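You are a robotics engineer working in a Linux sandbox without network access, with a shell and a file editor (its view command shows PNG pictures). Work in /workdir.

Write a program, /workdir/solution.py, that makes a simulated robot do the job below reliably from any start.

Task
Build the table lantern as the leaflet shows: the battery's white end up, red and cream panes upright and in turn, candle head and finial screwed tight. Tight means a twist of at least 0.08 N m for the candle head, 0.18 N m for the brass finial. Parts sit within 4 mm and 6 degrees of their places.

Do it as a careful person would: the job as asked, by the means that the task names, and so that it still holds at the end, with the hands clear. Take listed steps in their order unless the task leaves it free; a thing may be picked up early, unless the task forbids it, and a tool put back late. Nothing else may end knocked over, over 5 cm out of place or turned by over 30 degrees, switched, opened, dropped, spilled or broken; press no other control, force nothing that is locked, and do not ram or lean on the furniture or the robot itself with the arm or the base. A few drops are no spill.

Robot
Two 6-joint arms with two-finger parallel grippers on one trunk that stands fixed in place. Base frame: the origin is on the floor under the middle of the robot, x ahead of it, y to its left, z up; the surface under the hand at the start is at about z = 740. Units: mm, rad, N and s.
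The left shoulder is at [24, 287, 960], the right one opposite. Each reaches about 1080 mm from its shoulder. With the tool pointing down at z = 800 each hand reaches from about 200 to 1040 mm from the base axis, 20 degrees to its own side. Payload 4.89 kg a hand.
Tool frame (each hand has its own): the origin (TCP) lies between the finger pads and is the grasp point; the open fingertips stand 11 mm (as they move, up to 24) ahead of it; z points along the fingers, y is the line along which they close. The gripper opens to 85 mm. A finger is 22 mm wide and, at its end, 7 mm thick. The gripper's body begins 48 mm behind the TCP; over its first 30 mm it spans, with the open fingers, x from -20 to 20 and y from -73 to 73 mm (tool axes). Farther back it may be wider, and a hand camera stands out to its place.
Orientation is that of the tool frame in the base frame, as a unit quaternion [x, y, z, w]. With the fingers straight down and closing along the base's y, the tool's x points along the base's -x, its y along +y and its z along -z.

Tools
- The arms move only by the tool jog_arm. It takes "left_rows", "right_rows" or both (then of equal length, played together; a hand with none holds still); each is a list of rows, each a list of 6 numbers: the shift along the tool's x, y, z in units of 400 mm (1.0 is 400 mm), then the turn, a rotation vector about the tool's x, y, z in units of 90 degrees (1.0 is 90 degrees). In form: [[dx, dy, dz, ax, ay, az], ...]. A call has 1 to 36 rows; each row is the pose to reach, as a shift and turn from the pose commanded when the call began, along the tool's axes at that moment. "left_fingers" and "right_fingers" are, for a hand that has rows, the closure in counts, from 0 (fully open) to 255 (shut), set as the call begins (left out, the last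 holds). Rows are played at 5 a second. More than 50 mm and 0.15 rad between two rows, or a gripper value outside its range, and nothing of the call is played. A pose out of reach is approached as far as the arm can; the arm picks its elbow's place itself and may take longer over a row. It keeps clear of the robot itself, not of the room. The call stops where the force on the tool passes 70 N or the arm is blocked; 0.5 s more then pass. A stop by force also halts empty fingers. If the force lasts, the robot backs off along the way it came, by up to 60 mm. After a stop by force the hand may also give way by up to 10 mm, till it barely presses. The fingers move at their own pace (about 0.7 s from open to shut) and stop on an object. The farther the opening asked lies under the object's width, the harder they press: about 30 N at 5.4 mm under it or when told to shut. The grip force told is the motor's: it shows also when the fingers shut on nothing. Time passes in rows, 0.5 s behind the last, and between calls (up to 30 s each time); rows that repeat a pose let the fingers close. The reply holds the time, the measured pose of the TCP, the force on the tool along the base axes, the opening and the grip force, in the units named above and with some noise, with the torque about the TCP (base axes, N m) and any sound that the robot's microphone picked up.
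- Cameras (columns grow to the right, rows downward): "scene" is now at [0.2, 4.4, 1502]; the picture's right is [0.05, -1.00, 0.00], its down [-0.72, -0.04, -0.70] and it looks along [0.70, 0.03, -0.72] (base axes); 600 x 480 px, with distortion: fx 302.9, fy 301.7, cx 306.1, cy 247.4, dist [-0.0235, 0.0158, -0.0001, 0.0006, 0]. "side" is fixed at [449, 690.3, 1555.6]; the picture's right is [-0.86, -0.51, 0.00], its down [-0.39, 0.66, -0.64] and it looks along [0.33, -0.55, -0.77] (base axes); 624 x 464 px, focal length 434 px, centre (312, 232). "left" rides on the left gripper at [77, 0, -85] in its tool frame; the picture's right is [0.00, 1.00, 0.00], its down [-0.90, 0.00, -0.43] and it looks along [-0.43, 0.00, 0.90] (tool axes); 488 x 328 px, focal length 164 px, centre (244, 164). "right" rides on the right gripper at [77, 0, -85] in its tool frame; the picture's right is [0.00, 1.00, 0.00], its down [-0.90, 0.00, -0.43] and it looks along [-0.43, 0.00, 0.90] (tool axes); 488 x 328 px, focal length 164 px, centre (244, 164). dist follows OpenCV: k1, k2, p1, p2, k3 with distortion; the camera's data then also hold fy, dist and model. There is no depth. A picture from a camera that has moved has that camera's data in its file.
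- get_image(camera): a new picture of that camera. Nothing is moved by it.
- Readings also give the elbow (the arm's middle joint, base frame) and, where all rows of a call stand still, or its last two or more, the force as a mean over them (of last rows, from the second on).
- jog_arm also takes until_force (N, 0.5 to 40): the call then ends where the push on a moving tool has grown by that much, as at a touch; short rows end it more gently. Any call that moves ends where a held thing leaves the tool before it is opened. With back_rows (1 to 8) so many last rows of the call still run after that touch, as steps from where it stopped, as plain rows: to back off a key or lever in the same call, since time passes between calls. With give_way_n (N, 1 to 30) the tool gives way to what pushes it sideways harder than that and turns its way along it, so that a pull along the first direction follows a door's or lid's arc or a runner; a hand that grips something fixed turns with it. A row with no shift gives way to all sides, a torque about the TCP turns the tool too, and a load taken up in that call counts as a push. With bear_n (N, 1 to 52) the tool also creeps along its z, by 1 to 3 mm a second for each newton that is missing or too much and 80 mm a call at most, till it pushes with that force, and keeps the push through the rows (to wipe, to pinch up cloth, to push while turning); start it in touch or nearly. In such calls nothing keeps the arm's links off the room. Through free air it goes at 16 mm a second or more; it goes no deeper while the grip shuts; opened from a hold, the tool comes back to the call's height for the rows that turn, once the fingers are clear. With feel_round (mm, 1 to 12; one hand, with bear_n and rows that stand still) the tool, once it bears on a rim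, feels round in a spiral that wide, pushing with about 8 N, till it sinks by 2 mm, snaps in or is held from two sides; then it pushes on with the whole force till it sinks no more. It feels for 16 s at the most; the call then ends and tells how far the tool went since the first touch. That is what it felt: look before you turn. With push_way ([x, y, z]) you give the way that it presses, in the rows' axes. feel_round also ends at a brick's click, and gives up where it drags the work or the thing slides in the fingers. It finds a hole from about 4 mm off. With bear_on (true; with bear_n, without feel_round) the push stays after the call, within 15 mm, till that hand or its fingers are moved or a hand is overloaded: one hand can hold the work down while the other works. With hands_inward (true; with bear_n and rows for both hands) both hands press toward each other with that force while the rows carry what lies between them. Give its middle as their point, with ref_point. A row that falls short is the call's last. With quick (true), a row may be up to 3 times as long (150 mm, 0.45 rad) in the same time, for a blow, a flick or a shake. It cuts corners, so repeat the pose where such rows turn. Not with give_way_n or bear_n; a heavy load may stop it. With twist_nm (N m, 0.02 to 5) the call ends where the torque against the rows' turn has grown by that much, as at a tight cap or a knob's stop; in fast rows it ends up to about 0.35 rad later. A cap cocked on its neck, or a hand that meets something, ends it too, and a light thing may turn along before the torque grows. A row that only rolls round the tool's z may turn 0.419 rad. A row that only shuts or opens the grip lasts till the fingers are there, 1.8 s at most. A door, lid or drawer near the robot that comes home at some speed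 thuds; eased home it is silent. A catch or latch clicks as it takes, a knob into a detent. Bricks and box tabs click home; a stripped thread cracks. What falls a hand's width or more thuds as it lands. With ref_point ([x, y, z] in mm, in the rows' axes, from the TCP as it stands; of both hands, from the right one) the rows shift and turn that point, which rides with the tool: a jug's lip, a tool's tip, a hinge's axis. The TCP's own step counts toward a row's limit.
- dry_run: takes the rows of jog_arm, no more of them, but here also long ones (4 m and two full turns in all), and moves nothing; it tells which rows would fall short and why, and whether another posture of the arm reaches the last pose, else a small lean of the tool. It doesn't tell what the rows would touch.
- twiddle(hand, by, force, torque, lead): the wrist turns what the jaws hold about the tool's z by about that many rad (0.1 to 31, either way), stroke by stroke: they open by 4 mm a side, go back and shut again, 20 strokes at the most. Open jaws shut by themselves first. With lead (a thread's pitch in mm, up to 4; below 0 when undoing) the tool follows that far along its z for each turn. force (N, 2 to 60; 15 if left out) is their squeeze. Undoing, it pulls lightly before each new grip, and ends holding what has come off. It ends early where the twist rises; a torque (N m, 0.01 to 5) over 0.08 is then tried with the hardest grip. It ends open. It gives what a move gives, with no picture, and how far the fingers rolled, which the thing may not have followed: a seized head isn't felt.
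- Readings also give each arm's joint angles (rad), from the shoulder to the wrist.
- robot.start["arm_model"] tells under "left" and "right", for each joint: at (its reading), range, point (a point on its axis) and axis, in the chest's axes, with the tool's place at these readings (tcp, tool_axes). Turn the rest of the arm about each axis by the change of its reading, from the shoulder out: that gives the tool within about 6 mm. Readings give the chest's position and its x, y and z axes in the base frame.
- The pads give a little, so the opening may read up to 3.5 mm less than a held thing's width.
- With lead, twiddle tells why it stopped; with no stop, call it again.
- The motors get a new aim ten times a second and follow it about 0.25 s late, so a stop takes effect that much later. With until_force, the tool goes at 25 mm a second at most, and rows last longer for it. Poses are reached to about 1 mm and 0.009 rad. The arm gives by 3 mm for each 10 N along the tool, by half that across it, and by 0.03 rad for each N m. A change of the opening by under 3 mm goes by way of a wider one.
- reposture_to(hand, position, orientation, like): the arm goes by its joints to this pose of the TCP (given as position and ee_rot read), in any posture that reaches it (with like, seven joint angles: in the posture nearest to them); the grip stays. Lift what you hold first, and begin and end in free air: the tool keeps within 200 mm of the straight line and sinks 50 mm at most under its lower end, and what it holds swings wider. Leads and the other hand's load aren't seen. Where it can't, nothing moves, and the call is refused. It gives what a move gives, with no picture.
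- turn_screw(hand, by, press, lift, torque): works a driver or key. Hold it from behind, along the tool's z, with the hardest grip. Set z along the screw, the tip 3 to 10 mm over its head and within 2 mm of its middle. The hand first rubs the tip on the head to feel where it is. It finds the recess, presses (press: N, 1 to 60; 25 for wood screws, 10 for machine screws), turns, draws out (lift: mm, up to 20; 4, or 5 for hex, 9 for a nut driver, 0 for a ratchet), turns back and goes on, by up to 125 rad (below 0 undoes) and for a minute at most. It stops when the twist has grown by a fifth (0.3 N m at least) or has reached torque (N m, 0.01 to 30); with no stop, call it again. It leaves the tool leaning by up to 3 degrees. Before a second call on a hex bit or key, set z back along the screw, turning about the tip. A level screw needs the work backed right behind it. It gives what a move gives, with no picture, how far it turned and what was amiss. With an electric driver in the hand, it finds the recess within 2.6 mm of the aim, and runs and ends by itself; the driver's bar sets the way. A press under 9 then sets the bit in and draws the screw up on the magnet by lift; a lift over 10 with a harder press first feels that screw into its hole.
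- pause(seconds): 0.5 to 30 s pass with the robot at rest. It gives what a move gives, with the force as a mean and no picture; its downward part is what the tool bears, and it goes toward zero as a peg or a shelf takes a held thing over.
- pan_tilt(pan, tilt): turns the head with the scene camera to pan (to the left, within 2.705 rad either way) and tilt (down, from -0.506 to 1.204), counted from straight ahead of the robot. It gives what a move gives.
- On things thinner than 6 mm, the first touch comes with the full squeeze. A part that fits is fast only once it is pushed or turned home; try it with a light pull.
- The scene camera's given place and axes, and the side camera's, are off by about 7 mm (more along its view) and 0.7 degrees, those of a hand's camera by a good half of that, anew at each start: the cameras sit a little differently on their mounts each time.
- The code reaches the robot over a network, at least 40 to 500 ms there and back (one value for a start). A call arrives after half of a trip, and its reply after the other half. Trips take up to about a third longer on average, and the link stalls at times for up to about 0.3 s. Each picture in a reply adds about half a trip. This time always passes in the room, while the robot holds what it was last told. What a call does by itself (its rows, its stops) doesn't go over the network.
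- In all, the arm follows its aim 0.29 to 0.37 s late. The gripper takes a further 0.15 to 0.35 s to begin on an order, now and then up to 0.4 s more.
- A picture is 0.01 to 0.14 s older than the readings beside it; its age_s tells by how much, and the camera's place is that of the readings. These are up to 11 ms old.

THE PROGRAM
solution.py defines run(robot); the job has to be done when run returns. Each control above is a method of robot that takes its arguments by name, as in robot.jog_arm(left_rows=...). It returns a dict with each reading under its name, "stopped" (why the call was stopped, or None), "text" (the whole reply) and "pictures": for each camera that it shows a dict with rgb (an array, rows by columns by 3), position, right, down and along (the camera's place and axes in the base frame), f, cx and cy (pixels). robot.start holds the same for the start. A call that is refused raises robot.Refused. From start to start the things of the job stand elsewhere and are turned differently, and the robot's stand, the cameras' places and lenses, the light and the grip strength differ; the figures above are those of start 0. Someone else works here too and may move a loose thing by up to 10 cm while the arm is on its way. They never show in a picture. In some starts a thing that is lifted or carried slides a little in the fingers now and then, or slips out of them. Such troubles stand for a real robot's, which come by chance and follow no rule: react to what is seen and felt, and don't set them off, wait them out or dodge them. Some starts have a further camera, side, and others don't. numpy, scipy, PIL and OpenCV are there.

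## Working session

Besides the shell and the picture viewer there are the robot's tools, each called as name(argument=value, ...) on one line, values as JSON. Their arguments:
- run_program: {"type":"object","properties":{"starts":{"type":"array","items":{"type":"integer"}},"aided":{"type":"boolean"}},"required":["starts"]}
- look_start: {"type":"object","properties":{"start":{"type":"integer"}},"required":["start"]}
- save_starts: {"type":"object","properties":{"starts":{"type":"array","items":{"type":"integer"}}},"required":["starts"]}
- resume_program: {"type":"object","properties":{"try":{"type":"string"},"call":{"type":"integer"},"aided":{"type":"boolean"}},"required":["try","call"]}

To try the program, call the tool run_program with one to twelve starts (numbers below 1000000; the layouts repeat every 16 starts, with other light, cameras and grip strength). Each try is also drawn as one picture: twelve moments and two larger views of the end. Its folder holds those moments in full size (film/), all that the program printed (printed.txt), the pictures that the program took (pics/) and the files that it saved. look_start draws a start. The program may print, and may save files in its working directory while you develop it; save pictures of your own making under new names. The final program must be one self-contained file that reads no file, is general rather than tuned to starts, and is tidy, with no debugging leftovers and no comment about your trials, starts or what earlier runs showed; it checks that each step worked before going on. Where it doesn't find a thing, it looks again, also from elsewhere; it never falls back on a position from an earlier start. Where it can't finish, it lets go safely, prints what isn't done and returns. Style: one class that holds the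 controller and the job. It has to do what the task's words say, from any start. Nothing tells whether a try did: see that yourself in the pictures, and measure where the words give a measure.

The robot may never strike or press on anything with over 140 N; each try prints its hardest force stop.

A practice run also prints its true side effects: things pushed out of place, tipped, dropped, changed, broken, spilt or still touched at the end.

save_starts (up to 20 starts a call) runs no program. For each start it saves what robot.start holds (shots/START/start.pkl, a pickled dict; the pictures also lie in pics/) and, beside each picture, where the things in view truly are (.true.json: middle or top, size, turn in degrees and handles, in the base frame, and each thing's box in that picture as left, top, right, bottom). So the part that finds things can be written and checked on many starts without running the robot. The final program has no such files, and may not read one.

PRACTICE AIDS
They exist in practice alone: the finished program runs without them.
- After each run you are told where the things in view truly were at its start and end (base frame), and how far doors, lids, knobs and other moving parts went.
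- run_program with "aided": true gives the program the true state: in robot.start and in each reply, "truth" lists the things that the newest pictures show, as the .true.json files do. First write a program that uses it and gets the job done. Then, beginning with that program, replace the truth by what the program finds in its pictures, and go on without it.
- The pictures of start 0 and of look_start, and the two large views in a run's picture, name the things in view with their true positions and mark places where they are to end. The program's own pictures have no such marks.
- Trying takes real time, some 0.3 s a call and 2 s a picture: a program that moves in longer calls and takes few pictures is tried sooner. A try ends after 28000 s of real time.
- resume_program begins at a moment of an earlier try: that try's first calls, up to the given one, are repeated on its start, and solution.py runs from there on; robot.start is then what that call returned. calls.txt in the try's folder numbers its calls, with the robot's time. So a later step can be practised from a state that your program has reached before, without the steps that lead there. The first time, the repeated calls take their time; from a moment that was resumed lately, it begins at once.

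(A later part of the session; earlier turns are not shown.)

```bash
cd /workdir; sed -n 860,1125p src/c_controller.py; cat src/run.py; cat t33.py; cat s10.py
```

```text
        self.held = held
        self.rise(hand, 15, step=8)
        view = self.look(hand)
        fit = fit_pose(MODELS["pane"], held.part.pose, [view], freedom(4, 0.2, axes=held.part.pose))
        self.note("  regripped", fit, (inverse(held.part.pose) @ fit.pose)[:3, 3])  # dev
        held.pose = inverse(view.tool) @ fit.pose

    def step_aside(self):
        """Takes the held part beside the base, to where the camera sees both of them well."""
        hand, solids = self.held.hand, self.obstacles()
        places = [self.reachable(hand, shift(*offset) @ self.aim[hand])
                  for radius in (130, 180) for offset in ring(12, radius, 20)]
        places = [pose for pose in places if self.room(hand, pose, self.opening(hand), solids) > 15]

        def merit(pose):
            beside = carry(inverse(pose), self.parts["base"].pose[:3, 3])
            return self.backdrop(pose) + abs(beside[1]) / 600

        if places:
            self.travel(hand, max(places, key=merit))
            self.take_stock(hand)

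    def take_stock(self, hand, spread=2.0):
        """Measures the base and the held part. Tells whether the base is in sight and at its place."""
        view, base = self.look(hand), self.parts["base"]
        before = base.pose[:3, 3]
        shown = self.track(base, view, spread)
        self.measure_held(view)
        return shown and np.linalg.norm(base.pose[:3, 3] - before) < 10

    def set_in(self, seat):
        """Lowers the held part on its seat, trying round about if it meets a rim; gives the seat."""
        base, held = self.parts["base"], self.held
        hand, kind, rule = held.hand, held.part.kind, SEATS[held.part.kind]
        rise, gap = rule.entry - seat[2, 3], EDGE_GRIP_GAP * (held.grasp.width != GRIPS[kind].width)
        goals = self.like_poses(kind, base.pose @ seat @ shift(z=gap))
        seat = inverse(base.pose) @ self.best_goal(goals, rise + 12 - gap) @ shift(z=-gap)

        def tool_over(x, y, height):
            return base.pose @ seat @ shift(x, y, height) @ inverse(held.pose)

        def height_left():
            return held.part.pose[2, 3] - TABLE - seat[2, 3]

        for attempt, (x, y) in enumerate(PROBES):
            force = rule.force * (1 + attempt / 12)
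            if (x, y) == (0, 0):
                if attempt:
                    self.regrip() if held.grasp.width < 5 else self.step_aside()
                for _ in range(3):
                    self.travel(hand, tool_over(0, 0, rise + 32))
                    if self.take_stock(hand):
                        break
            touched = self.feel(hand, tool_over(x, y, rise + 2), 4, 4)
            if not touched:
                self.settle(hand, tool_over(x, y, rise + 2), held.pose[:3, 3])
                first = (inverse(base.pose @ seat) @ held.part.pose)[:3, 3]  # dev
                touched = rise > 20 and self.lower(hand, 9, force, step=1.3)
            if not touched:
                touched = self.lower(hand, height_left() - (gap or -8), force, step=2.5 if rise < 30 else 4)
            self.take_stock(hand, 1)
            self.note("DOWN", kind, attempt, touched, locals().get("first"), (inverse(base.pose @ seat) @ held.part.pose)[:3, 3])  # dev
            if height_left() < rule.short and (touched or kind == "pane"):
                return seat
            self.rise(hand, max(rise - height_left(), 0) + 8, step=8)
        raise RuntimeError(f"the {kind} does not go into its place")

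    def screw(self):
        """Turns the held part until it is tight, and lets it go."""
        held, slid, self.held = self.held, self.slid(), None
        rule, tight = SEATS[held.part.kind], False
        if slid > 2:
            self.set_jaws(held.hand, held.grasp.width + 10)
            self.lower(held.hand, slid, 4)
        for _ in range(5):
            if not tight:
                reply = self.call("twiddle", hand=held.hand, by=25, force=15, torque=rule.twist, lead=rule.lead)
                self.aim[held.hand], tight = self.tool(held.hand), "torque asked for" in reply["text"]
                self.note("  twiddle", self.aim[held.hand][:3, 3] - self.parts["base"].pose[:3, 3])  # dev
        self.set_jaws(held.hand, held.grasp.opening)
        self.rise(held.hand, self.headroom(held.part, held.grasp) + 6)
        if not tight:
            raise RuntimeError(f"the {held.part.kind} does not get tight")

    def seat_of(self, part, seat):
        """The like pose of the seat that the part is in, or None if it isn't there."""
        shape, base = MODELS[part.kind], self.parts["base"]
        poses = self.like_poses(part.kind, seat) if shape.period else [seat]
        points = shape.skin if shape.period else sheet([0], (0, shape.height))
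        return next((pose for pose in poses if np.abs(carry(base.pose @ pose, points)
                                                      - carry(part.pose, points)).max() < 3.5), None)

    def install(self, part, seat):
        """Takes a part to its seat on the base, and checks that it sits there."""
        base, rule = self.parts["base"], SEATS[part.kind]
        if self.held or rule.twist or self.seat_of(part, seat) is None:
            if not self.held:
                self.take(part, self.like_poses(part.kind, base.pose @ seat), rule.entry - seat[2, 3] + 12)
            hand, seat = self.held.hand, self.set_in(seat)
            self.screw() if rule.twist else self.release()
            part.pose, view = base.pose @ seat, self.look(hand)
            part.frame = base
            self.track(base, view, 5 if rule.twist else 2)
            part.frame = None
            fit = fit_pose(MODELS[part.kind], part.pose, [view], freedom(0.7, 0.7, 1, 0.3, 0.3, 1),
                           self.obstacles(part))
            self.note("SEATED", part.kind, fit, fit.pose[:3, 3] - part.pose[:3, 3])  # dev
            if fit.support < (0.5 if rule.twist else 0.68):
                raise RuntimeError(f"the {part.kind} is not seen in its place")
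        part.frame, part.pose = base, base.pose @ self.seat_of(part, seat)

    def square_up(self):
        """Measures the roof against the base, and turns it back if tightening has twisted the posts."""
        base, roof = self.parts["base"], self.parts["roof"]
        seat = inverse(base.pose) @ roof.pose
        for attempt in range(3):
            views = self.circle(base.pose[:3, 3], TABLE + 290, 110)
            lower, upper = (fit_pose(MODELS[part.kind], part.pose, views, freedom(2, 2, yaw=2.5),
                                     [planes for other in self.parts.values() if other is not part
                                      for planes in carried_planes(MODELS[other.kind], other.pose)])
                            for part in (base, roof))
            self.set_pose(base, lower.pose)
            error = inverse(base.pose @ seat) @ upper.pose
            self.note("SQUARE", lower, upper, P(error))  # dev
            turned, shifted = abs(yaw_of(error)), np.hypot(*error[:2, 3])
            if max(turned, shifted) < 2.5 or attempt == 2 and turned < 6 and shifted < 4:
                return
            twisted = Record(kind="roof", pose=upper.pose)
            grasp = self.plan_grasp(roof, [upper.pose], [roof.pose], 5)
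            self.travel(grasp.hand, shift(z=70) @ upper.pose @ grasp.tool)
            self.pinch(twisted, grasp)
            self.feel(grasp.hand, roof.pose @ grasp.tool, 12, 1)
            self.set_jaws(grasp.hand, grasp.opening)
            self.rise(grasp.hand, 70)
        raise RuntimeError("the roof does not sit square above the base")

    # ------------------------------------------------------------ the site

    def move(self, part, place):
        """Stands a part at another place on the table."""
        goals = self.like_poses(part.kind, place)
        if not self.held:
            self.take(part, goals, 20)
        hand = self.held.hand
        self.put_down(goals)
        self.sight(part, self.look(hand), 3)

    def make_site(self):
        """Clears a place that both arms reach well, and stands the base there."""
        base = self.parts["base"]
        needs = {"battery": 125, "candle head": 132, "chimney": 140, "finial": 158, "roof": 210}
        loose = [self.parts[kind] for kind in needs]
        left, right = (away(SHOULDERS[hand]) for hand in HANDS)
        cost = (1.5 * np.maximum(left - 750, 0) + 0.8 * np.maximum(right - 775, 0)
                + 0.02 * away(base.pose[:3, 3]) + 22 * (away(base.pose[:3, 3]) > 4))
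        for part in loose:
            cost += (away(part.pose[:3, 3]) < needs[part.kind]) * (70 if part.kind == "roof" else 25)
        cost += 5 * np.maximum(108 - self.free_table(base, *loose), 0)
        cost += 5 * np.maximum(200 - away(self.parts["crown"].pose[:3, 3]), 0)
        site = GRID.reshape(-1, 3)[cost.argmin()]
        self.note("site", site, cost.min(), on_grid(left, site), on_grid(right, site))  # dev
        for part in loose:
            if np.linalg.norm(part.pose[:2, 3] - site[:2]) < needs[part.kind]:
                room = self.free_table(part) - MODELS[part.kind].radius
                cost = (away(part.pose[:3, 3]) + 8 * np.maximum(45 - room, 0) + 50 * np.maximum(10 - room, 0)
                        + 20 * np.maximum(needs[part.kind] + 20 - away(site), 0)
                        + 5 * np.maximum(np.minimum(left, right) - 800, 0))
                place = upright(*GRID.reshape(-1, 3)[cost.argmin()], yaw_of(part.pose))
                self.note("park", part.kind, place[:3, 3], cost.min())  # dev
                self.persist(self.move, part, place)
        if np.linalg.norm(base.pose[:2, 3] - site[:2]) > 4:
            toward = site - SHOULDERS["right"]
            self.persist(self.move, base, upright(*site, np.degrees(np.arctan2(toward[1], toward[0]))))

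    # ------------------------------------------------------------ mishaps

    def persist(self, step, part, place):
        """Does a step with a part. After a mishap it takes stock and begins the step anew."""
        for attempt in range(ATTEMPTS):
            try:
                if attempt:
                    self.recover(part, [self.parts["base"].pose @ place] if step == self.install else [])
                return step(part, place)
            except RuntimeError as mishap:
                print(f"{mishap}; looking again")
                self.mark(f"mishap {self.calls}")  # dev
        raise RuntimeError(f"the {part.kind} could not be handled")

    def withdraw(self):
        """Opens the empty jaws that are down at the work, and lifts them clear."""
        for hand in HANDS:
            if not self.loaded(hand) and self.opening(hand) < 80:
                self.set_jaws(hand, self.opening(hand) + 14)
            if self.aim[hand][2, 3] < SAFE_HEIGHT + 100:
                height = max(SAFE_HEIGHT - self.aim[hand][2, 3], 40)
                self.glide(hand, self.reachable(hand, shift(z=height) @ self.aim[hand]), step=15)

    def recover(self, part, seats):
        """Finds out where a part is after a mishap. One that is still held is put down first."""
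        if self.held and standing(part.pose) and part.kind != "pane":
            self.put_aside()
        self.withdraw()
        if part.frame:
            self.relocate(part.frame)
        elif not self.held:
            self.search(part, seats)

    # ------------------------------------------------------------ the whole job

    def prepare(self):
        for hand in HANDS:
            self.rise(hand, max(1120 - self.aim[hand][2, 3], 0), step=40)
        self.survey()
        for kind in ("base", "leaflet", "post rack", "pane rack", "crown", "roof", "block"):
            self.add(kind)
        rough = [hand for hand in HANDS if not self.calibrate_camera(hand)]
        for kind in ("chimney", "candle head", "finial", "battery"):
            self.add(kind)
        self.mark("found")  # dev
        self.make_site()
        for hand in rough:
            self.calibrate_camera(hand)

    def build(self):
        """Sets the parts in, in the leaflet's order."""
        for kind, height in (("battery", 32.5), ("candle head", 54.3), ("chimney", 26)):
            self.persist(self.install, self.parts[kind], shift(z=height))
        for number, seat in enumerate(POST_SEATS):
            self.persist(self.install, self.parts[f"post {number}"], seat)
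        for pane, seat in zip(self.sort_panes(), PANE_SEATS[::2] + PANE_SEATS[1::2]):
            self.persist(self.install, pane, seat)
        for kind, height in (("crown", 142), ("roof", 160), ("finial", 206)):
            self.persist(self.install, self.parts[kind], shift(z=height))
        self.square_up()

    def finish(self):
        """Puts down whatever is still held, and takes both hands clear."""
        def let_go():
            if self.held:
                self.lower(self.held.hand, self.held.part.pose[2, 3] - TABLE + 80, 3)
                self.release()

        for step in (self.put_aside, let_go, self.withdraw, lambda: self.park("left"), lambda: self.park("right")):
            try:
                step()
            except (RuntimeError, self.robot.Refused) as trouble:
                print(f"While taking the hands clear, {trouble}.")

    def work(self):
        try:
            self.prepare()
            self.build()
            print("The lantern is built.")
        except (RuntimeError, LookupError, self.robot.Refused) as trouble:
            self.note("TROUBLE", traceback.format_exc())  # dev
            fitted = [part.kind for part in self.parts.values() if part.frame and part.frame.kind == "base"]
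            missing = [f"{count - fitted.count(kind)} x {kind}" for kind, count in CONTENTS.items()
                       if fitted.count(kind) < count]
            print(f"Not finished: {trouble}. Not set in: {', '.join(missing) or 'nothing'}.")
        finally:
            self.finish()


def run(robot):
    LanternBuilder(robot).work()
from dv import *
import re
D=pickle.load(open('runs/031_start0/dry.pkl','rb'))
def w2(hand,p):
    st=posture(hand,p); h=np.radians(st.heading); across=np.array([-np.sin(h),np.cos(h),0]); side=1 if hand=='left' else -1
    return np.degrees(np.arcsin(side*across@p[:3,2])), st
good=[];bad=[]
for h,way,t in D:
    m=re.search(r'\(row (\d+): ([^;]*)',t); n=int(m[1])-1 if m else len(way)
    for p in way[:n]: a,st=w2(h,p); good.append((a,st.roll,lean_of(p),st.spare))
    if m:
        a,st=w2(h,way[n]); print(h[0],n,len(way),'w2 %.0f roll %.0f spare %.0f'%(a,st.roll,st.spare),P(way[n]),m[2][:22],st.joints[0].round())
good=np.array(good)
for lo in range(-80,80,10): 
    g=good[(good[:,0]>=lo)&(good[:,0]<lo+10)]; print(lo,len(g),end=' | ')
def script(b):
    rng = np.random.default_rng(0); out = []
    for hand in HANDS:
        b.rise(hand, max(1120 - b.aim[hand][2, 3], 0), step=40)
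    for hand in HANDS:
        b.glide(hand, PARKED[hand])
    for k in range(900):
        hand = HANDS[k % 2]
        while True:
            pose = shift(rng.uniform(500, 900), rng.uniform(-100, 450) * (1 if hand == "left" else -1), rng.uniform(760, 1050)) @ downward(rng.uniform(0, 360), rng.choice([1, 1, -1]) * rng.uniform(20, 78))
            st = posture(hand, pose)
            if st.spare > 0 and abs(st.roll) < 168 and st.joints[:, 2].min() > 805: break
        top = within_reach(hand, shift(z=80) @ pose)
        way = straight_way(hand, b.aim[hand], top, 45) + straight_way(hand, top, pose, 40)
        if len(way) > 36: continue
        steps = [inverse(b.aim[hand]) @ p for p in way]
        rows = [np.r_[s[:3, 3] / 400, rotvec_of(s) / (np.pi / 2)].tolist() for s in steps]
        try:
            text = b.robot.dry_run(**{hand + "_rows": rows})["text"]
        except b.robot.Refused as e:
            text = "REFUSED " + str(e)
        out.append((hand, way, text))
    pickle.dump(out, open("dry.pkl", "wb"))
```

```bash
cd /workdir; cat src/a_geometry.py
```

```text
"""Builds the table lantern in the leaflet's order, by sight and by touch.

Every part has a small 3D model. Parts are found by their colours, measured by fitting the model's
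edges to the hand cameras' pictures, and measured again in the fingers before they are set in.
Lengths are in mm, angles in degrees, and poses are 4x4 matrices in the robot's base frame.
"""
import functools
import itertools
from types import SimpleNamespace as Record

import cv2
import numpy as np
from scipy import ndimage
from scipy.spatial import ConvexHull
from scipy.spatial.transform import Rotation

TABLE = 740.0
TABLE_SIZE = np.array([690.0, 1277.0])
HANDS = ("left", "right")
UP = np.array([0.0, 0.0, 1.0])


# ---------------------------------------------------------------- poses

def shift(x=0.0, y=0.0, z=0.0):
    pose = np.eye(4)
    pose[:3, 3] = x, y, z
    return pose


def twist(offset, rotvec):
    pose = shift(*offset)
    pose[:3, :3] = Rotation.from_rotvec(rotvec).as_matrix()
    return pose


def turn(axis, degrees):
    return twist((0, 0, 0), np.eye(3)["xyz".index(axis)] * np.radians(degrees))


def upright(x, y, z, yaw=0.0):
    return shift(x, y, z) @ turn("z", yaw)


def inverse(pose):
    return np.linalg.inv(pose)


def carry(pose, points):
    return np.asarray(points, float) @ pose[:3, :3].T + pose[:3, 3]


def rotvec_of(pose):
    return Rotation.from_matrix(pose[:3, :3]).as_rotvec()


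def yaw_of(pose):
    return np.degrees(np.arctan2(-pose[0, 1], pose[1, 1]))


def lean_of(pose):
    return np.degrees(np.arccos(np.clip(pose[2, 2], -1, 1)))


def standing(pose):
    return lean_of(pose) < 25


def wrap(degrees, period=360.0):
    return (degrees + period / 2) % period - period / 2


def unit(vectors):
    return vectors / np.maximum(np.linalg.norm(vectors, axis=-1, keepdims=True), 1e-9)


def ramp(values, low, high):
    return np.clip((values - low) / (high - low), 0, 1)


def nudged(pose, step, pivot):
    """The pose shifted by step[:3] and turned about a pivot by the rotation vector step[3:]."""
    return twist(pivot + step[:3], step[3:]) @ shift(*-pivot) @ pose


def downward(yaw=0.0, tilt=0.0):
    """Tool axes with the fingers down, tilted away from the side that the camera is on."""
    return turn("z", yaw) @ turn("y", 180 - tilt)


# ---------------------------------------------------------------- models

def ring(sides, radius, z):
    angles = np.arange(sides) * 2 * np.pi / sides
    return np.c_[radius * np.cos(angles), radius * np.sin(angles), np.full(sides, float(z))]


def lathe(sides, *profile):
    """The rings of a convex solid round the z axis, from (radius, z) pairs."""
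    return np.array([ring(sides, radius, z) for radius, z in profile])


def prism(outline, *heights):
    return np.array([[(x, y, z) for x, y in outline] for z in heights], float)


def box(length, width, bottom, top):
    x, y = length / 2, width / 2
    return prism([(x, y), (-x, y), (-x, -y), (x, -y)], bottom, top)


def mirrored(half):
    """An outline from its half on the side of positive y."""
    return list(half) + [(x, -y) for x, y in reversed(half) if y > 0]


def planes_of(points):
    return np.unique(ConvexHull(np.reshape(points, (-1, 3))).equations.round(4), axis=0)


def surface_points(solid, step):
    """Points all over a convex body's surface."""
    corners = solid.reshape(-1, 3)
    points = []
    for a, b, c in corners[ConvexHull(corners).simplices]:
        count = int(max(np.linalg.norm(b - a), np.linalg.norm(c - a), np.linalg.norm(c - b)) / step) + 1
        points += [a + (b - a) * i / count + (c - a) * j / count
                   for i in range(count + 1) for j in range(count + 1 - i)]
    points = np.array(points)
    return points[np.unique((points / step * 1.5).round(), axis=0, return_index=True)[1]]


def edges_of(rings):
    """The edges of a solid as (start, end, normal of one face, normal of the other)."""
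    along = np.roll(rings, -1, axis=1)
    faces = unit(np.cross(along[:-1] - rings[:-1], rings[1:] - rings[:-1]))
    caps = np.broadcast_to(unit(np.cross(rings[0], along[0]).sum(axis=0)), rings[:1].shape)
    stack = np.concatenate([-caps, faces, caps])
    rims = np.stack([rings, along, stack[:-1], stack[1:]], axis=2)
    rails = np.stack([rings[:-1], rings[1:], faces, np.roll(faces, 1, axis=1)], axis=2)
    return np.concatenate([rims.reshape(-1, 4, 3), rails.reshape(-1, 4, 3)])


def outline_edges(loop):
    up = np.broadcast_to(UP, loop.shape)
    return np.stack([loop, np.roll(loop, -1, axis=0), up, up], axis=1)


def model(bodies=(), marks=(), fill=(), hollow=(), steps=(6, 6), period=0, colours=()):
    """A part's model.

    bodies are convex and show their edges, fill is convex and shows none, hollow bodies give
    edges alone, and marks are outlines on top faces. Level and upright edges are sampled at the
    two steps. The part looks the same after a turn by period (0: after any turn). Each entry of
    colours names a material, points that show it, and a weight (below 0: they don't show it).
    """
    samples = []
    edges = [edges_of(body) for body in [*bodies, *hollow]] + [outline_edges(m) for m in marks]
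    for start, end, one, other in np.concatenate(edges):
        count = max(1, int(np.linalg.norm(end - start) / steps[int(start[2] != end[2])]))
        samples += [(start + (end - start) * (k + 0.5) / count, unit(end - start), one, other)
                    for k in range(count)]
    points, tangents, one, other = np.array(samples).transpose(1, 0, 2)
    solids = [solid.reshape(-1, 3) for solid in [*bodies, *fill]]
    corners = np.concatenate(solids)
    return Record(points=points, tangents=tangents, one=one, other=other, period=period,
                  colours=list(colours), solids=solids, planes=[planes_of(s) for s in solids],
                  skin=np.concatenate([surface_points(solid, 12) for solid in solids]),
                  height=corners[:, 2].max(), radius=np.hypot(*corners[:, :2].T).max())


def carried_planes(shape, pose):
    back = inverse(pose)
    return [planes @ back for planes in shape.planes]


def middle_of(shape, pose):
    return carry(pose, (0, 0, shape.height / 2))


def flipped(shape, pose):
    """The pose with the part's two ends swapped."""
    return pose @ shift(z=shape.height) @ turn("x", 180)


def resting(shape, pose):
    """The pose, tipped and lowered so that the part rests on the table on a face that can bear it."""
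    corners, centre = np.concatenate(shape.solids), shape.skin.mean(axis=0)
    faces = planes_of(corners)
    feet = centre - faces[:, :3] * (faces[:, :3] @ centre + faces[:, 3])[:, None]
    normals = faces[distances(feet, [faces])[0] < 0.05, :3] @ pose[:3, :3].T
    tip = np.cross(normals[normals[:, 2].argmin()], -UP)
    pose = nudged(pose, np.r_[0, 0, 0, unit(tip) * np.arcsin(np.linalg.norm(tip))], middle_of(shape, pose))
    return shift(z=TABLE - carry(pose, corners)[:, 2].min()) @ pose


def lying(shape, pose):
    """The pose of the part when it is laid on its side."""
    across = unit(np.cross(UP, pose[:3, 2])) if abs(pose[2, 2]) < 0.9 else pose[:3, 0]
    step = np.r_[0, 0, 0, across * np.radians(90 - lean_of(pose))]
    return resting(shape, nudged(pose, step, middle_of(shape, pose)))


def assembly(frame, members):
    """One model of a frame and the parts in it, which are given as (model, pose in the frame)."""
    members = [(frame, np.eye(4)), *members]
    whole = Record(**vars(frame))
    for field in ("points", "skin"):
        setattr(whole, field, np.concatenate([carry(pose, getattr(shape, field))
                                              for shape, pose in members]))
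    for field in ("tangents", "one", "other"):
        setattr(whole, field, np.concatenate([getattr(shape, field) @ pose[:3, :3].T
                                              for shape, pose in members]))
    whole.planes = [planes for shape, pose in members for planes in carried_planes(shape, pose)]
    top = max((index for index, (shape, _) in enumerate(members) if shape.radius > 50), default=0)
    whole.colours = [(colour, carry(pose, probes), weight / (len(members) - 1 if index > top else 1))
                     for index, (shape, pose) in enumerate(members) if index >= top
                     for colour, probes, weight in shape.colours]
    whole.height = whole.skin[:, 2].max()
    return whole


def disc(radii, z, sides=6):
    return np.concatenate([ring(sides, radius, z) for radius in radii])


def post_model(side=14.45, thick=12.7, lip=3.6, slot=5.0, depth=5.8, height=142.2, **facts):
    """A post is the corner of a hexagonal wall, with a groove for a pane at either end."""
    apex, along, inward = np.array([9.1, 0]), np.array([-0.5, 0.866]), np.array([-0.866, -0.5])
    end, outer, floor, back, inner, heel = (
        tuple(apex + along * (side - deep) + inward * across) for deep, across in
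        ((0, 0), (0, lip), (depth, lip), (depth, lip + slot), (0, lip + slot), (0, thick)))
    wing = [tuple(apex), end, outer, floor]
    pieces = [wing, [(x, -y) for x, y in wing], mirrored([tuple(apex), floor, back]),
              mirrored([back, inner, heel])]
    outline = mirrored([tuple(apex), end, outer, floor, back, inner, heel])
    return model(fill=[prism(piece, 0, height) for piece in pieces],
                 hollow=[prism(outline, 0, height)], period=360, **facts)


SOCKET = prism(mirrored([(81.0, 0), (73.3, 13.9), (60.6, 6.7)]), 24)[0]
POST_RACK = [upright(x, y, 6, 180) for x in (-27, 27) for y in (-70, 0, 70)]
PANE_RACK = [upright(0, y, 6) for y in (87.5, 52.5, 17.5, -17.5, -52.5, -87.5)]
POST_SEATS = [turn("z", 60 * k) @ shift(70.4, 0, 10) for k in range(6)]
PANE_SEATS = [turn("z", 30 + 60 * k) @ shift(63, 0, 26) @ turn("z", 90) for k in range(6)]
FLAME = lathe(8, (2, 40), (4.6, 49), (0.5, 64))
LEAFLET_LEAN = turn("y", 28)

MODELS = {
    "base": model(
        [lathe(6, (95, 2.7), (95, 24)), lathe(24, (12.5, 30), (12.5, 64.7))],
        [carry(turn("z", 60 * k), SOCKET) for k in range(6)] + [ring(16, 7.9, 64.7)],
        [lathe(16, (21.5, 24), (21.5, 28), (19, 30)), lathe(6, (80, 0), (80, 3))], period=60,
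        colours=[("wood", disc((45, 86), 24), 1), ("brass", disc((16,), 30), 0.6),
                 ("wood", carry(turn("z", 30), disc((100,), 12)), -0.6)]),
    "crown": model(
        [lathe(6, (92, 0), (92, 18)), lathe(6, (13.5, 18), (13.5, 61))],
        fill=[lathe(8, (3.5, 61), (3.5, 78))], period=60,
        colours=[("wood", disc((18, 45, 65, 84), 18), 1), ("brass", disc((16,), 30), -1),
                 ("wood", carry(turn("z", 30), disc((98,), 10)), -0.6)]),
    "roof": model(
        [lathe(6, (102, 3.5), (102, 6)), lathe(6, (26.4, 33), (26.4, 46))], [ring(6, 14.6, 46)],
        [lathe(6, (90, 0), (99, 6), (60, 15)), lathe(6, (60, 15), (26, 33))], period=60,
        colours=[("green", carry(turn("z", 15), disc((50, 80), 12, 12)), 1),
                 ("green", carry(turn("z", 30), disc((104,), 0)), -0.6)]),
    "battery": model(
        [lathe(16, (7, 0), (7, 34)), lathe(16, (7, 34), (7, 48))], steps=(3, 4),
        colours=[("blue", np.array([(0, 0, 8), (0, 0, 16), (0, 0, 24)]), 1),
                 ("blue", disc((28,), 16), -1)]),
    "candle head": model(
        [lathe(24, (17, 0), (17, 40))], fill=[FLAME],
        colours=[("white", disc((11,), 40), 1), ("white", disc((34,), 30, 10), -1),
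                 ("paper", disc((34,), 30, 10), -1)]),
    "chimney": model(
        [lathe(24, (26.5, 0), (26.5, 99.5))], [ring(24, 23, 99.5)],
        colours=[("frost", np.concatenate([disc((14,), z) for z in (15, 50, 85)]), 1),
                 ("frost", disc((70,), 50, 10), -1)]),
    "finial": model(
        [lathe(24, (18, 0), (18, 3), (13, 7)), lathe(24, (13, 7), (13, 20), (5, 26))],
        fill=[lathe(8, (5, 26), (6.5, 29), (1, 35))],
        colours=[("brass", disc((0, 9), 12), 1), ("brass", disc((34,), 8, 10), -1),
                 ("wood", disc((34,), 8, 10), -1), ("pine", disc((34,), 8, 10), -0.5)]),
    "post": post_model(steps=(1.8, 12),
                       colours=[("wood", np.array([(0, 0, z) for z in range(35, 140, 20)]), 1)]),
    "pane": model(
        [box(60, 4, 0, 125)], steps=(1.3, 8), period=180,
        colours=[("yellow", np.array([(x, 0, 124) for x in (-20, 0, 20)]), 1),
                 ("red", np.array([(x, 0, z) for x in (-20, 20) for z in (40, 100)]), 0.5)]),
    "post rack": model(
        [box(98.5, 200.4, 0, 30.5)], [carry(seat, ring(16, 14.7, 24.5)) for seat in POST_RACK],
        steps=(8, 12), period=180,
        colours=[("pine", box(80, 70, 30, 30)[0], 0.5), ("pine", box(86, 186, 30, 30)[0], 0.5)]),
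    "pane rack": model(
        [box(79.6, 214.2, 0, 28.4)], [carry(seat, box(63, 5.6, 22.4, 22.4)[0]) for seat in PANE_RACK],
        steps=(8, 12), period=180,
        colours=[("pine", np.array([(x, y, 26) for x in (-35, 35)
                                    for y in range(-100, 101, 40)]), 1),
                 ("pine", box(60, 250, 10, 10)[0], -0.5)]),
    "block": model(
        [box(52.5, 52.5, 0, 25)], period=90,
        colours=[("pine", box(34, 34, 25, 25)[0], 1), ("pine", disc((55,), 10, 10), -1)]),
    "leaflet": model(
        [carry(LEAFLET_LEAN, box(2, 420, 0, 300))], steps=(15, 15), period=360,
        colours=[("paper", carry(LEAFLET_LEAN, [(0, y, z) for y in range(-200, 201, 50)
                                                for z in (12, 95, 185, 285)]), 1),
                 ("paper", np.array([(-22, y, 0) for y in range(-200, 201, 50)]), -0.6),
                 ("paper", carry(LEAFLET_LEAN, [(0, y, z) for y in (-232, 232)
                                                for z in (10, 40, 70)]), -0.5)]),
}


def rod(materials, radius, bottom, top):
    """Points inside a round piece, which show one of the materials, and points round it."""
    heights = np.linspace(bottom + 3, top - 3, 5)
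    outside = [ring(5, radius + 9, z) for z in heights[::2]]
    outside += [ring(4, radius / 2, z) for z in (bottom - 8, top + 8)]
    return [(materials, np.concatenate([ring(3, radius / 2, z) for z in heights]), 1),
            (materials, np.concatenate(outside), -1)]


def sheet(xs, zs):
    return np.array([(x, 0, z) for x in xs for z in zs], float)


# How the parts that can topple look from any side, as (materials, points, weight).
LOOKS = {
    "battery": rod(("blue",), 7, 0, 34) + [(("white", "paper", "frost"), disc((3,), 42, 3), 0.3)],
    "candle head": rod(("white", "paper"), 17, 0, 40) + [(("amber",), sheet([0], (46, 50, 54)), 0.7)],
    "chimney": rod(("frost", "paper", "white"), 26.5, 0, 99.5),
    "finial": rod(("brass",), 14, 0, 30),
    "post": rod(("wood",), 9, 0, 142),
    "pane": [(("painted",), sheet((-25, 0, 25), (4, 27, 50, 75, 98, 121)), 1),
             (("painted",), np.r_[sheet((-37, 37), (10, 45, 80, 115)), sheet((-20, 0, 20), (-7, 132))], -1)],
}
# Models of loose parts, whose edges count alike whichever way they run.
LOOSE_MODELS = {
    **MODELS,
    "candle head": model([lathe(24, (17, 0), (17, 40)), FLAME], steps=(5, 3)),
    "post": post_model(steps=(4, 6)),
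    "pane": model([prism(box(60, 4, 0, 0)[0, :, :2], 0, 5.5, 119.5, 125)], steps=(4, 3), period=180),
}


# ---------------------------------------------------------------- arms and hands

SHOULDERS = {"left": np.array([60.0, 420.0, 960.0]), "right": np.array([60.0, -420.0, 960.0])}
PARKED = {"left": shift(430, 540, 1120) @ downward(), "right": shift(430, -540, 1120) @ downward()}
CAMERA_MOUNT = shift(76.6, 0, -84.7) @ turn("y", -25.51) @ turn("z", 90)


def fingertips(opening):
    """How far the fingertips stand ahead of the tool's origin."""
    return np.sqrt(57.15 ** 2 - (opening / 2 - 5.6) ** 2) - 32.6


def hand_solids(opening):
    """Convex bodies that cover the gripper, in the tool's frame."""
    inner, tip = opening / 2, fingertips(opening)
    knuckle = -70 - 25 * (opening / 85) ** 2
    finger = [(11.5, [(inner, tip), (inner + 7, tip), (inner + 13, tip - 7), (inner + 13, tip - 38),
                      (inner, tip - 38)]),
              (14, [(inner, tip - 37), (inner + 14, tip - 37), (inner + 33, tip - 46),
                    (70, knuckle), (30, -95), (inner, tip - 50)]),
              (19.5, [(inner + 1, tip - 46), (inner + 12, tip - 42), (22, -90), (6, -85)])]
    solids = [np.array([(x, side * y, z) for x in (-half, half) for y, z in outline])
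              for half, outline in finger for side in (-1, 1)]
    return solids + [box(40, 76, -100, -48), lathe(12, (39, -280), (39, -95)),
                     carry(shift(-45), box(26, 38, -124, -80)),
                     carry(shift(68), box(62, 32, -122, -80))]


def hidden(points, eye, planes, grow):
    """Which points a convex body, grown by a margin, hides from the eye."""
    start = points @ planes[:, :3].T + planes[:, 3] - grow
    rate = (eye - points) @ planes[:, :3].T
    crossing = -start / np.where(np.abs(rate) < 1e-9, 1e-9, rate)
    enters = np.where(rate < 0, crossing, 0).max(axis=1)
    leaves = np.where(rate >= 0, crossing, 1).min(axis=1)
    return np.maximum(enters, 0) < np.minimum(leaves, 1)


@functools.lru_cache(maxsize=None)
def hand_skin(opening):
    """Points on the gripper, and the room that each of them stands for."""
    solids = hand_solids(opening)
    steps = [4] * 2 + [7] * 5 + [14] * (len(solids) - 7)
    skins = [surface_points(solid, step) for solid, step in zip(solids, steps)]
    return np.concatenate(skins), np.repeat(np.array(steps) / 2 - 2, [len(skin) for skin in skins])


def posture(hand, pose):
    """For a pose of the tool: the arm's spare reach, the last joint's roll, the wrist's joints."""
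    side = 1 if hand == "left" else -1
    wrist = carry(pose, (0, 0, -242)) - SHOULDERS[hand]
    heading = np.arctan2(wrist[1], wrist[0]) + side * np.arcsin(min(134 / np.hypot(*wrist[:2]), 1))
    across = np.array([-np.sin(heading), np.cos(heading), 0.0])
    link = unit(np.cross(pose[:3, 2], across))
    joints = np.array([wrist, wrist - 100 * link, wrist - 100 * link + side * 134 * across])
    return Record(spare=797 - np.linalg.norm(joints[2]), heading=np.degrees(heading),
                  roll=np.degrees(np.arctan2(-link @ pose[:3, 1], -link @ pose[:3, 0])),
                  joints=joints + SHOULDERS[hand])


def within_reach(hand, pose):
    """The pose, drawn in toward the shoulder as far as the arm needs."""
    inward = unit((SHOULDERS[hand] - pose[:3, 3]) * (1, 1, 0))
    for _ in range(3):
        pose = shift(*inward * max(0.0, 2 - posture(hand, pose).spare)) @ pose
    return pose


def straight_way(hand, start, goal, step):
    """Poses from start to goal, eased at both ends, turning the way that the wrist allows."""
    first, last = posture(hand, start), posture(hand, goal)
    spin = wrap(yaw_of(goal) - yaw_of(start))
    spin += 360 * round((last.roll + last.heading - first.roll - first.heading - spin) / 360)
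    rest = rotvec_of(inverse(turn("z", spin) @ start) @ goal)
    offset = goal[:3, 3] - start[:3, 3]
    rows = max(np.linalg.norm(offset) / step, (np.radians(abs(spin)) + np.linalg.norm(rest)) / 0.14)
    count = int(rows) + (3 if rows > 1 else 1)
    paces = np.minimum(np.minimum(np.arange(count), np.arange(count)[::-1]) + 1, 3)
    paces = paces if count > 4 else np.ones(count)
    return [nudged(start, np.r_[offset * t, 0, 0, np.radians(spin) * t], start[:3, 3])
            @ twist((0, 0, 0), rest * t) for t in np.cumsum(paces) / paces.sum()]


def distances(points, solids):
    """How far at least each point (columns) is outside each convex solid (rows)."""
    if not solids:
        return np.full((1, len(points)), np.inf)
    planes = np.concatenate(solids)
    firsts = np.cumsum([0] + [len(solid) for solid in solids[:-1]])
    return np.maximum.reduceat(planes[:, :3] @ points.T + planes[:, 3:], firsts)


def clearance(points, room, solids):
    """The least distance from points, less the room round each, to convex solids."""
    if not solids:
        return np.inf
    room, some = np.broadcast_to(room, len(points)), np.r_[0:len(points):len(points) // 200 + 1, -3:0]
    rough = (distances(points[some], solids) - room[some]).min(axis=1)
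    near = [solid for solid, gap in zip(solids, rough) if gap < rough.min() + 25]
    return (distances(points, near) - room).min()


def buried(shape, pose, solids):
    """The share of a part's surface that would be well inside the solids at this pose."""
    return np.mean(distances(carry(pose, shape.skin), solids).min(axis=0) < -3)
```

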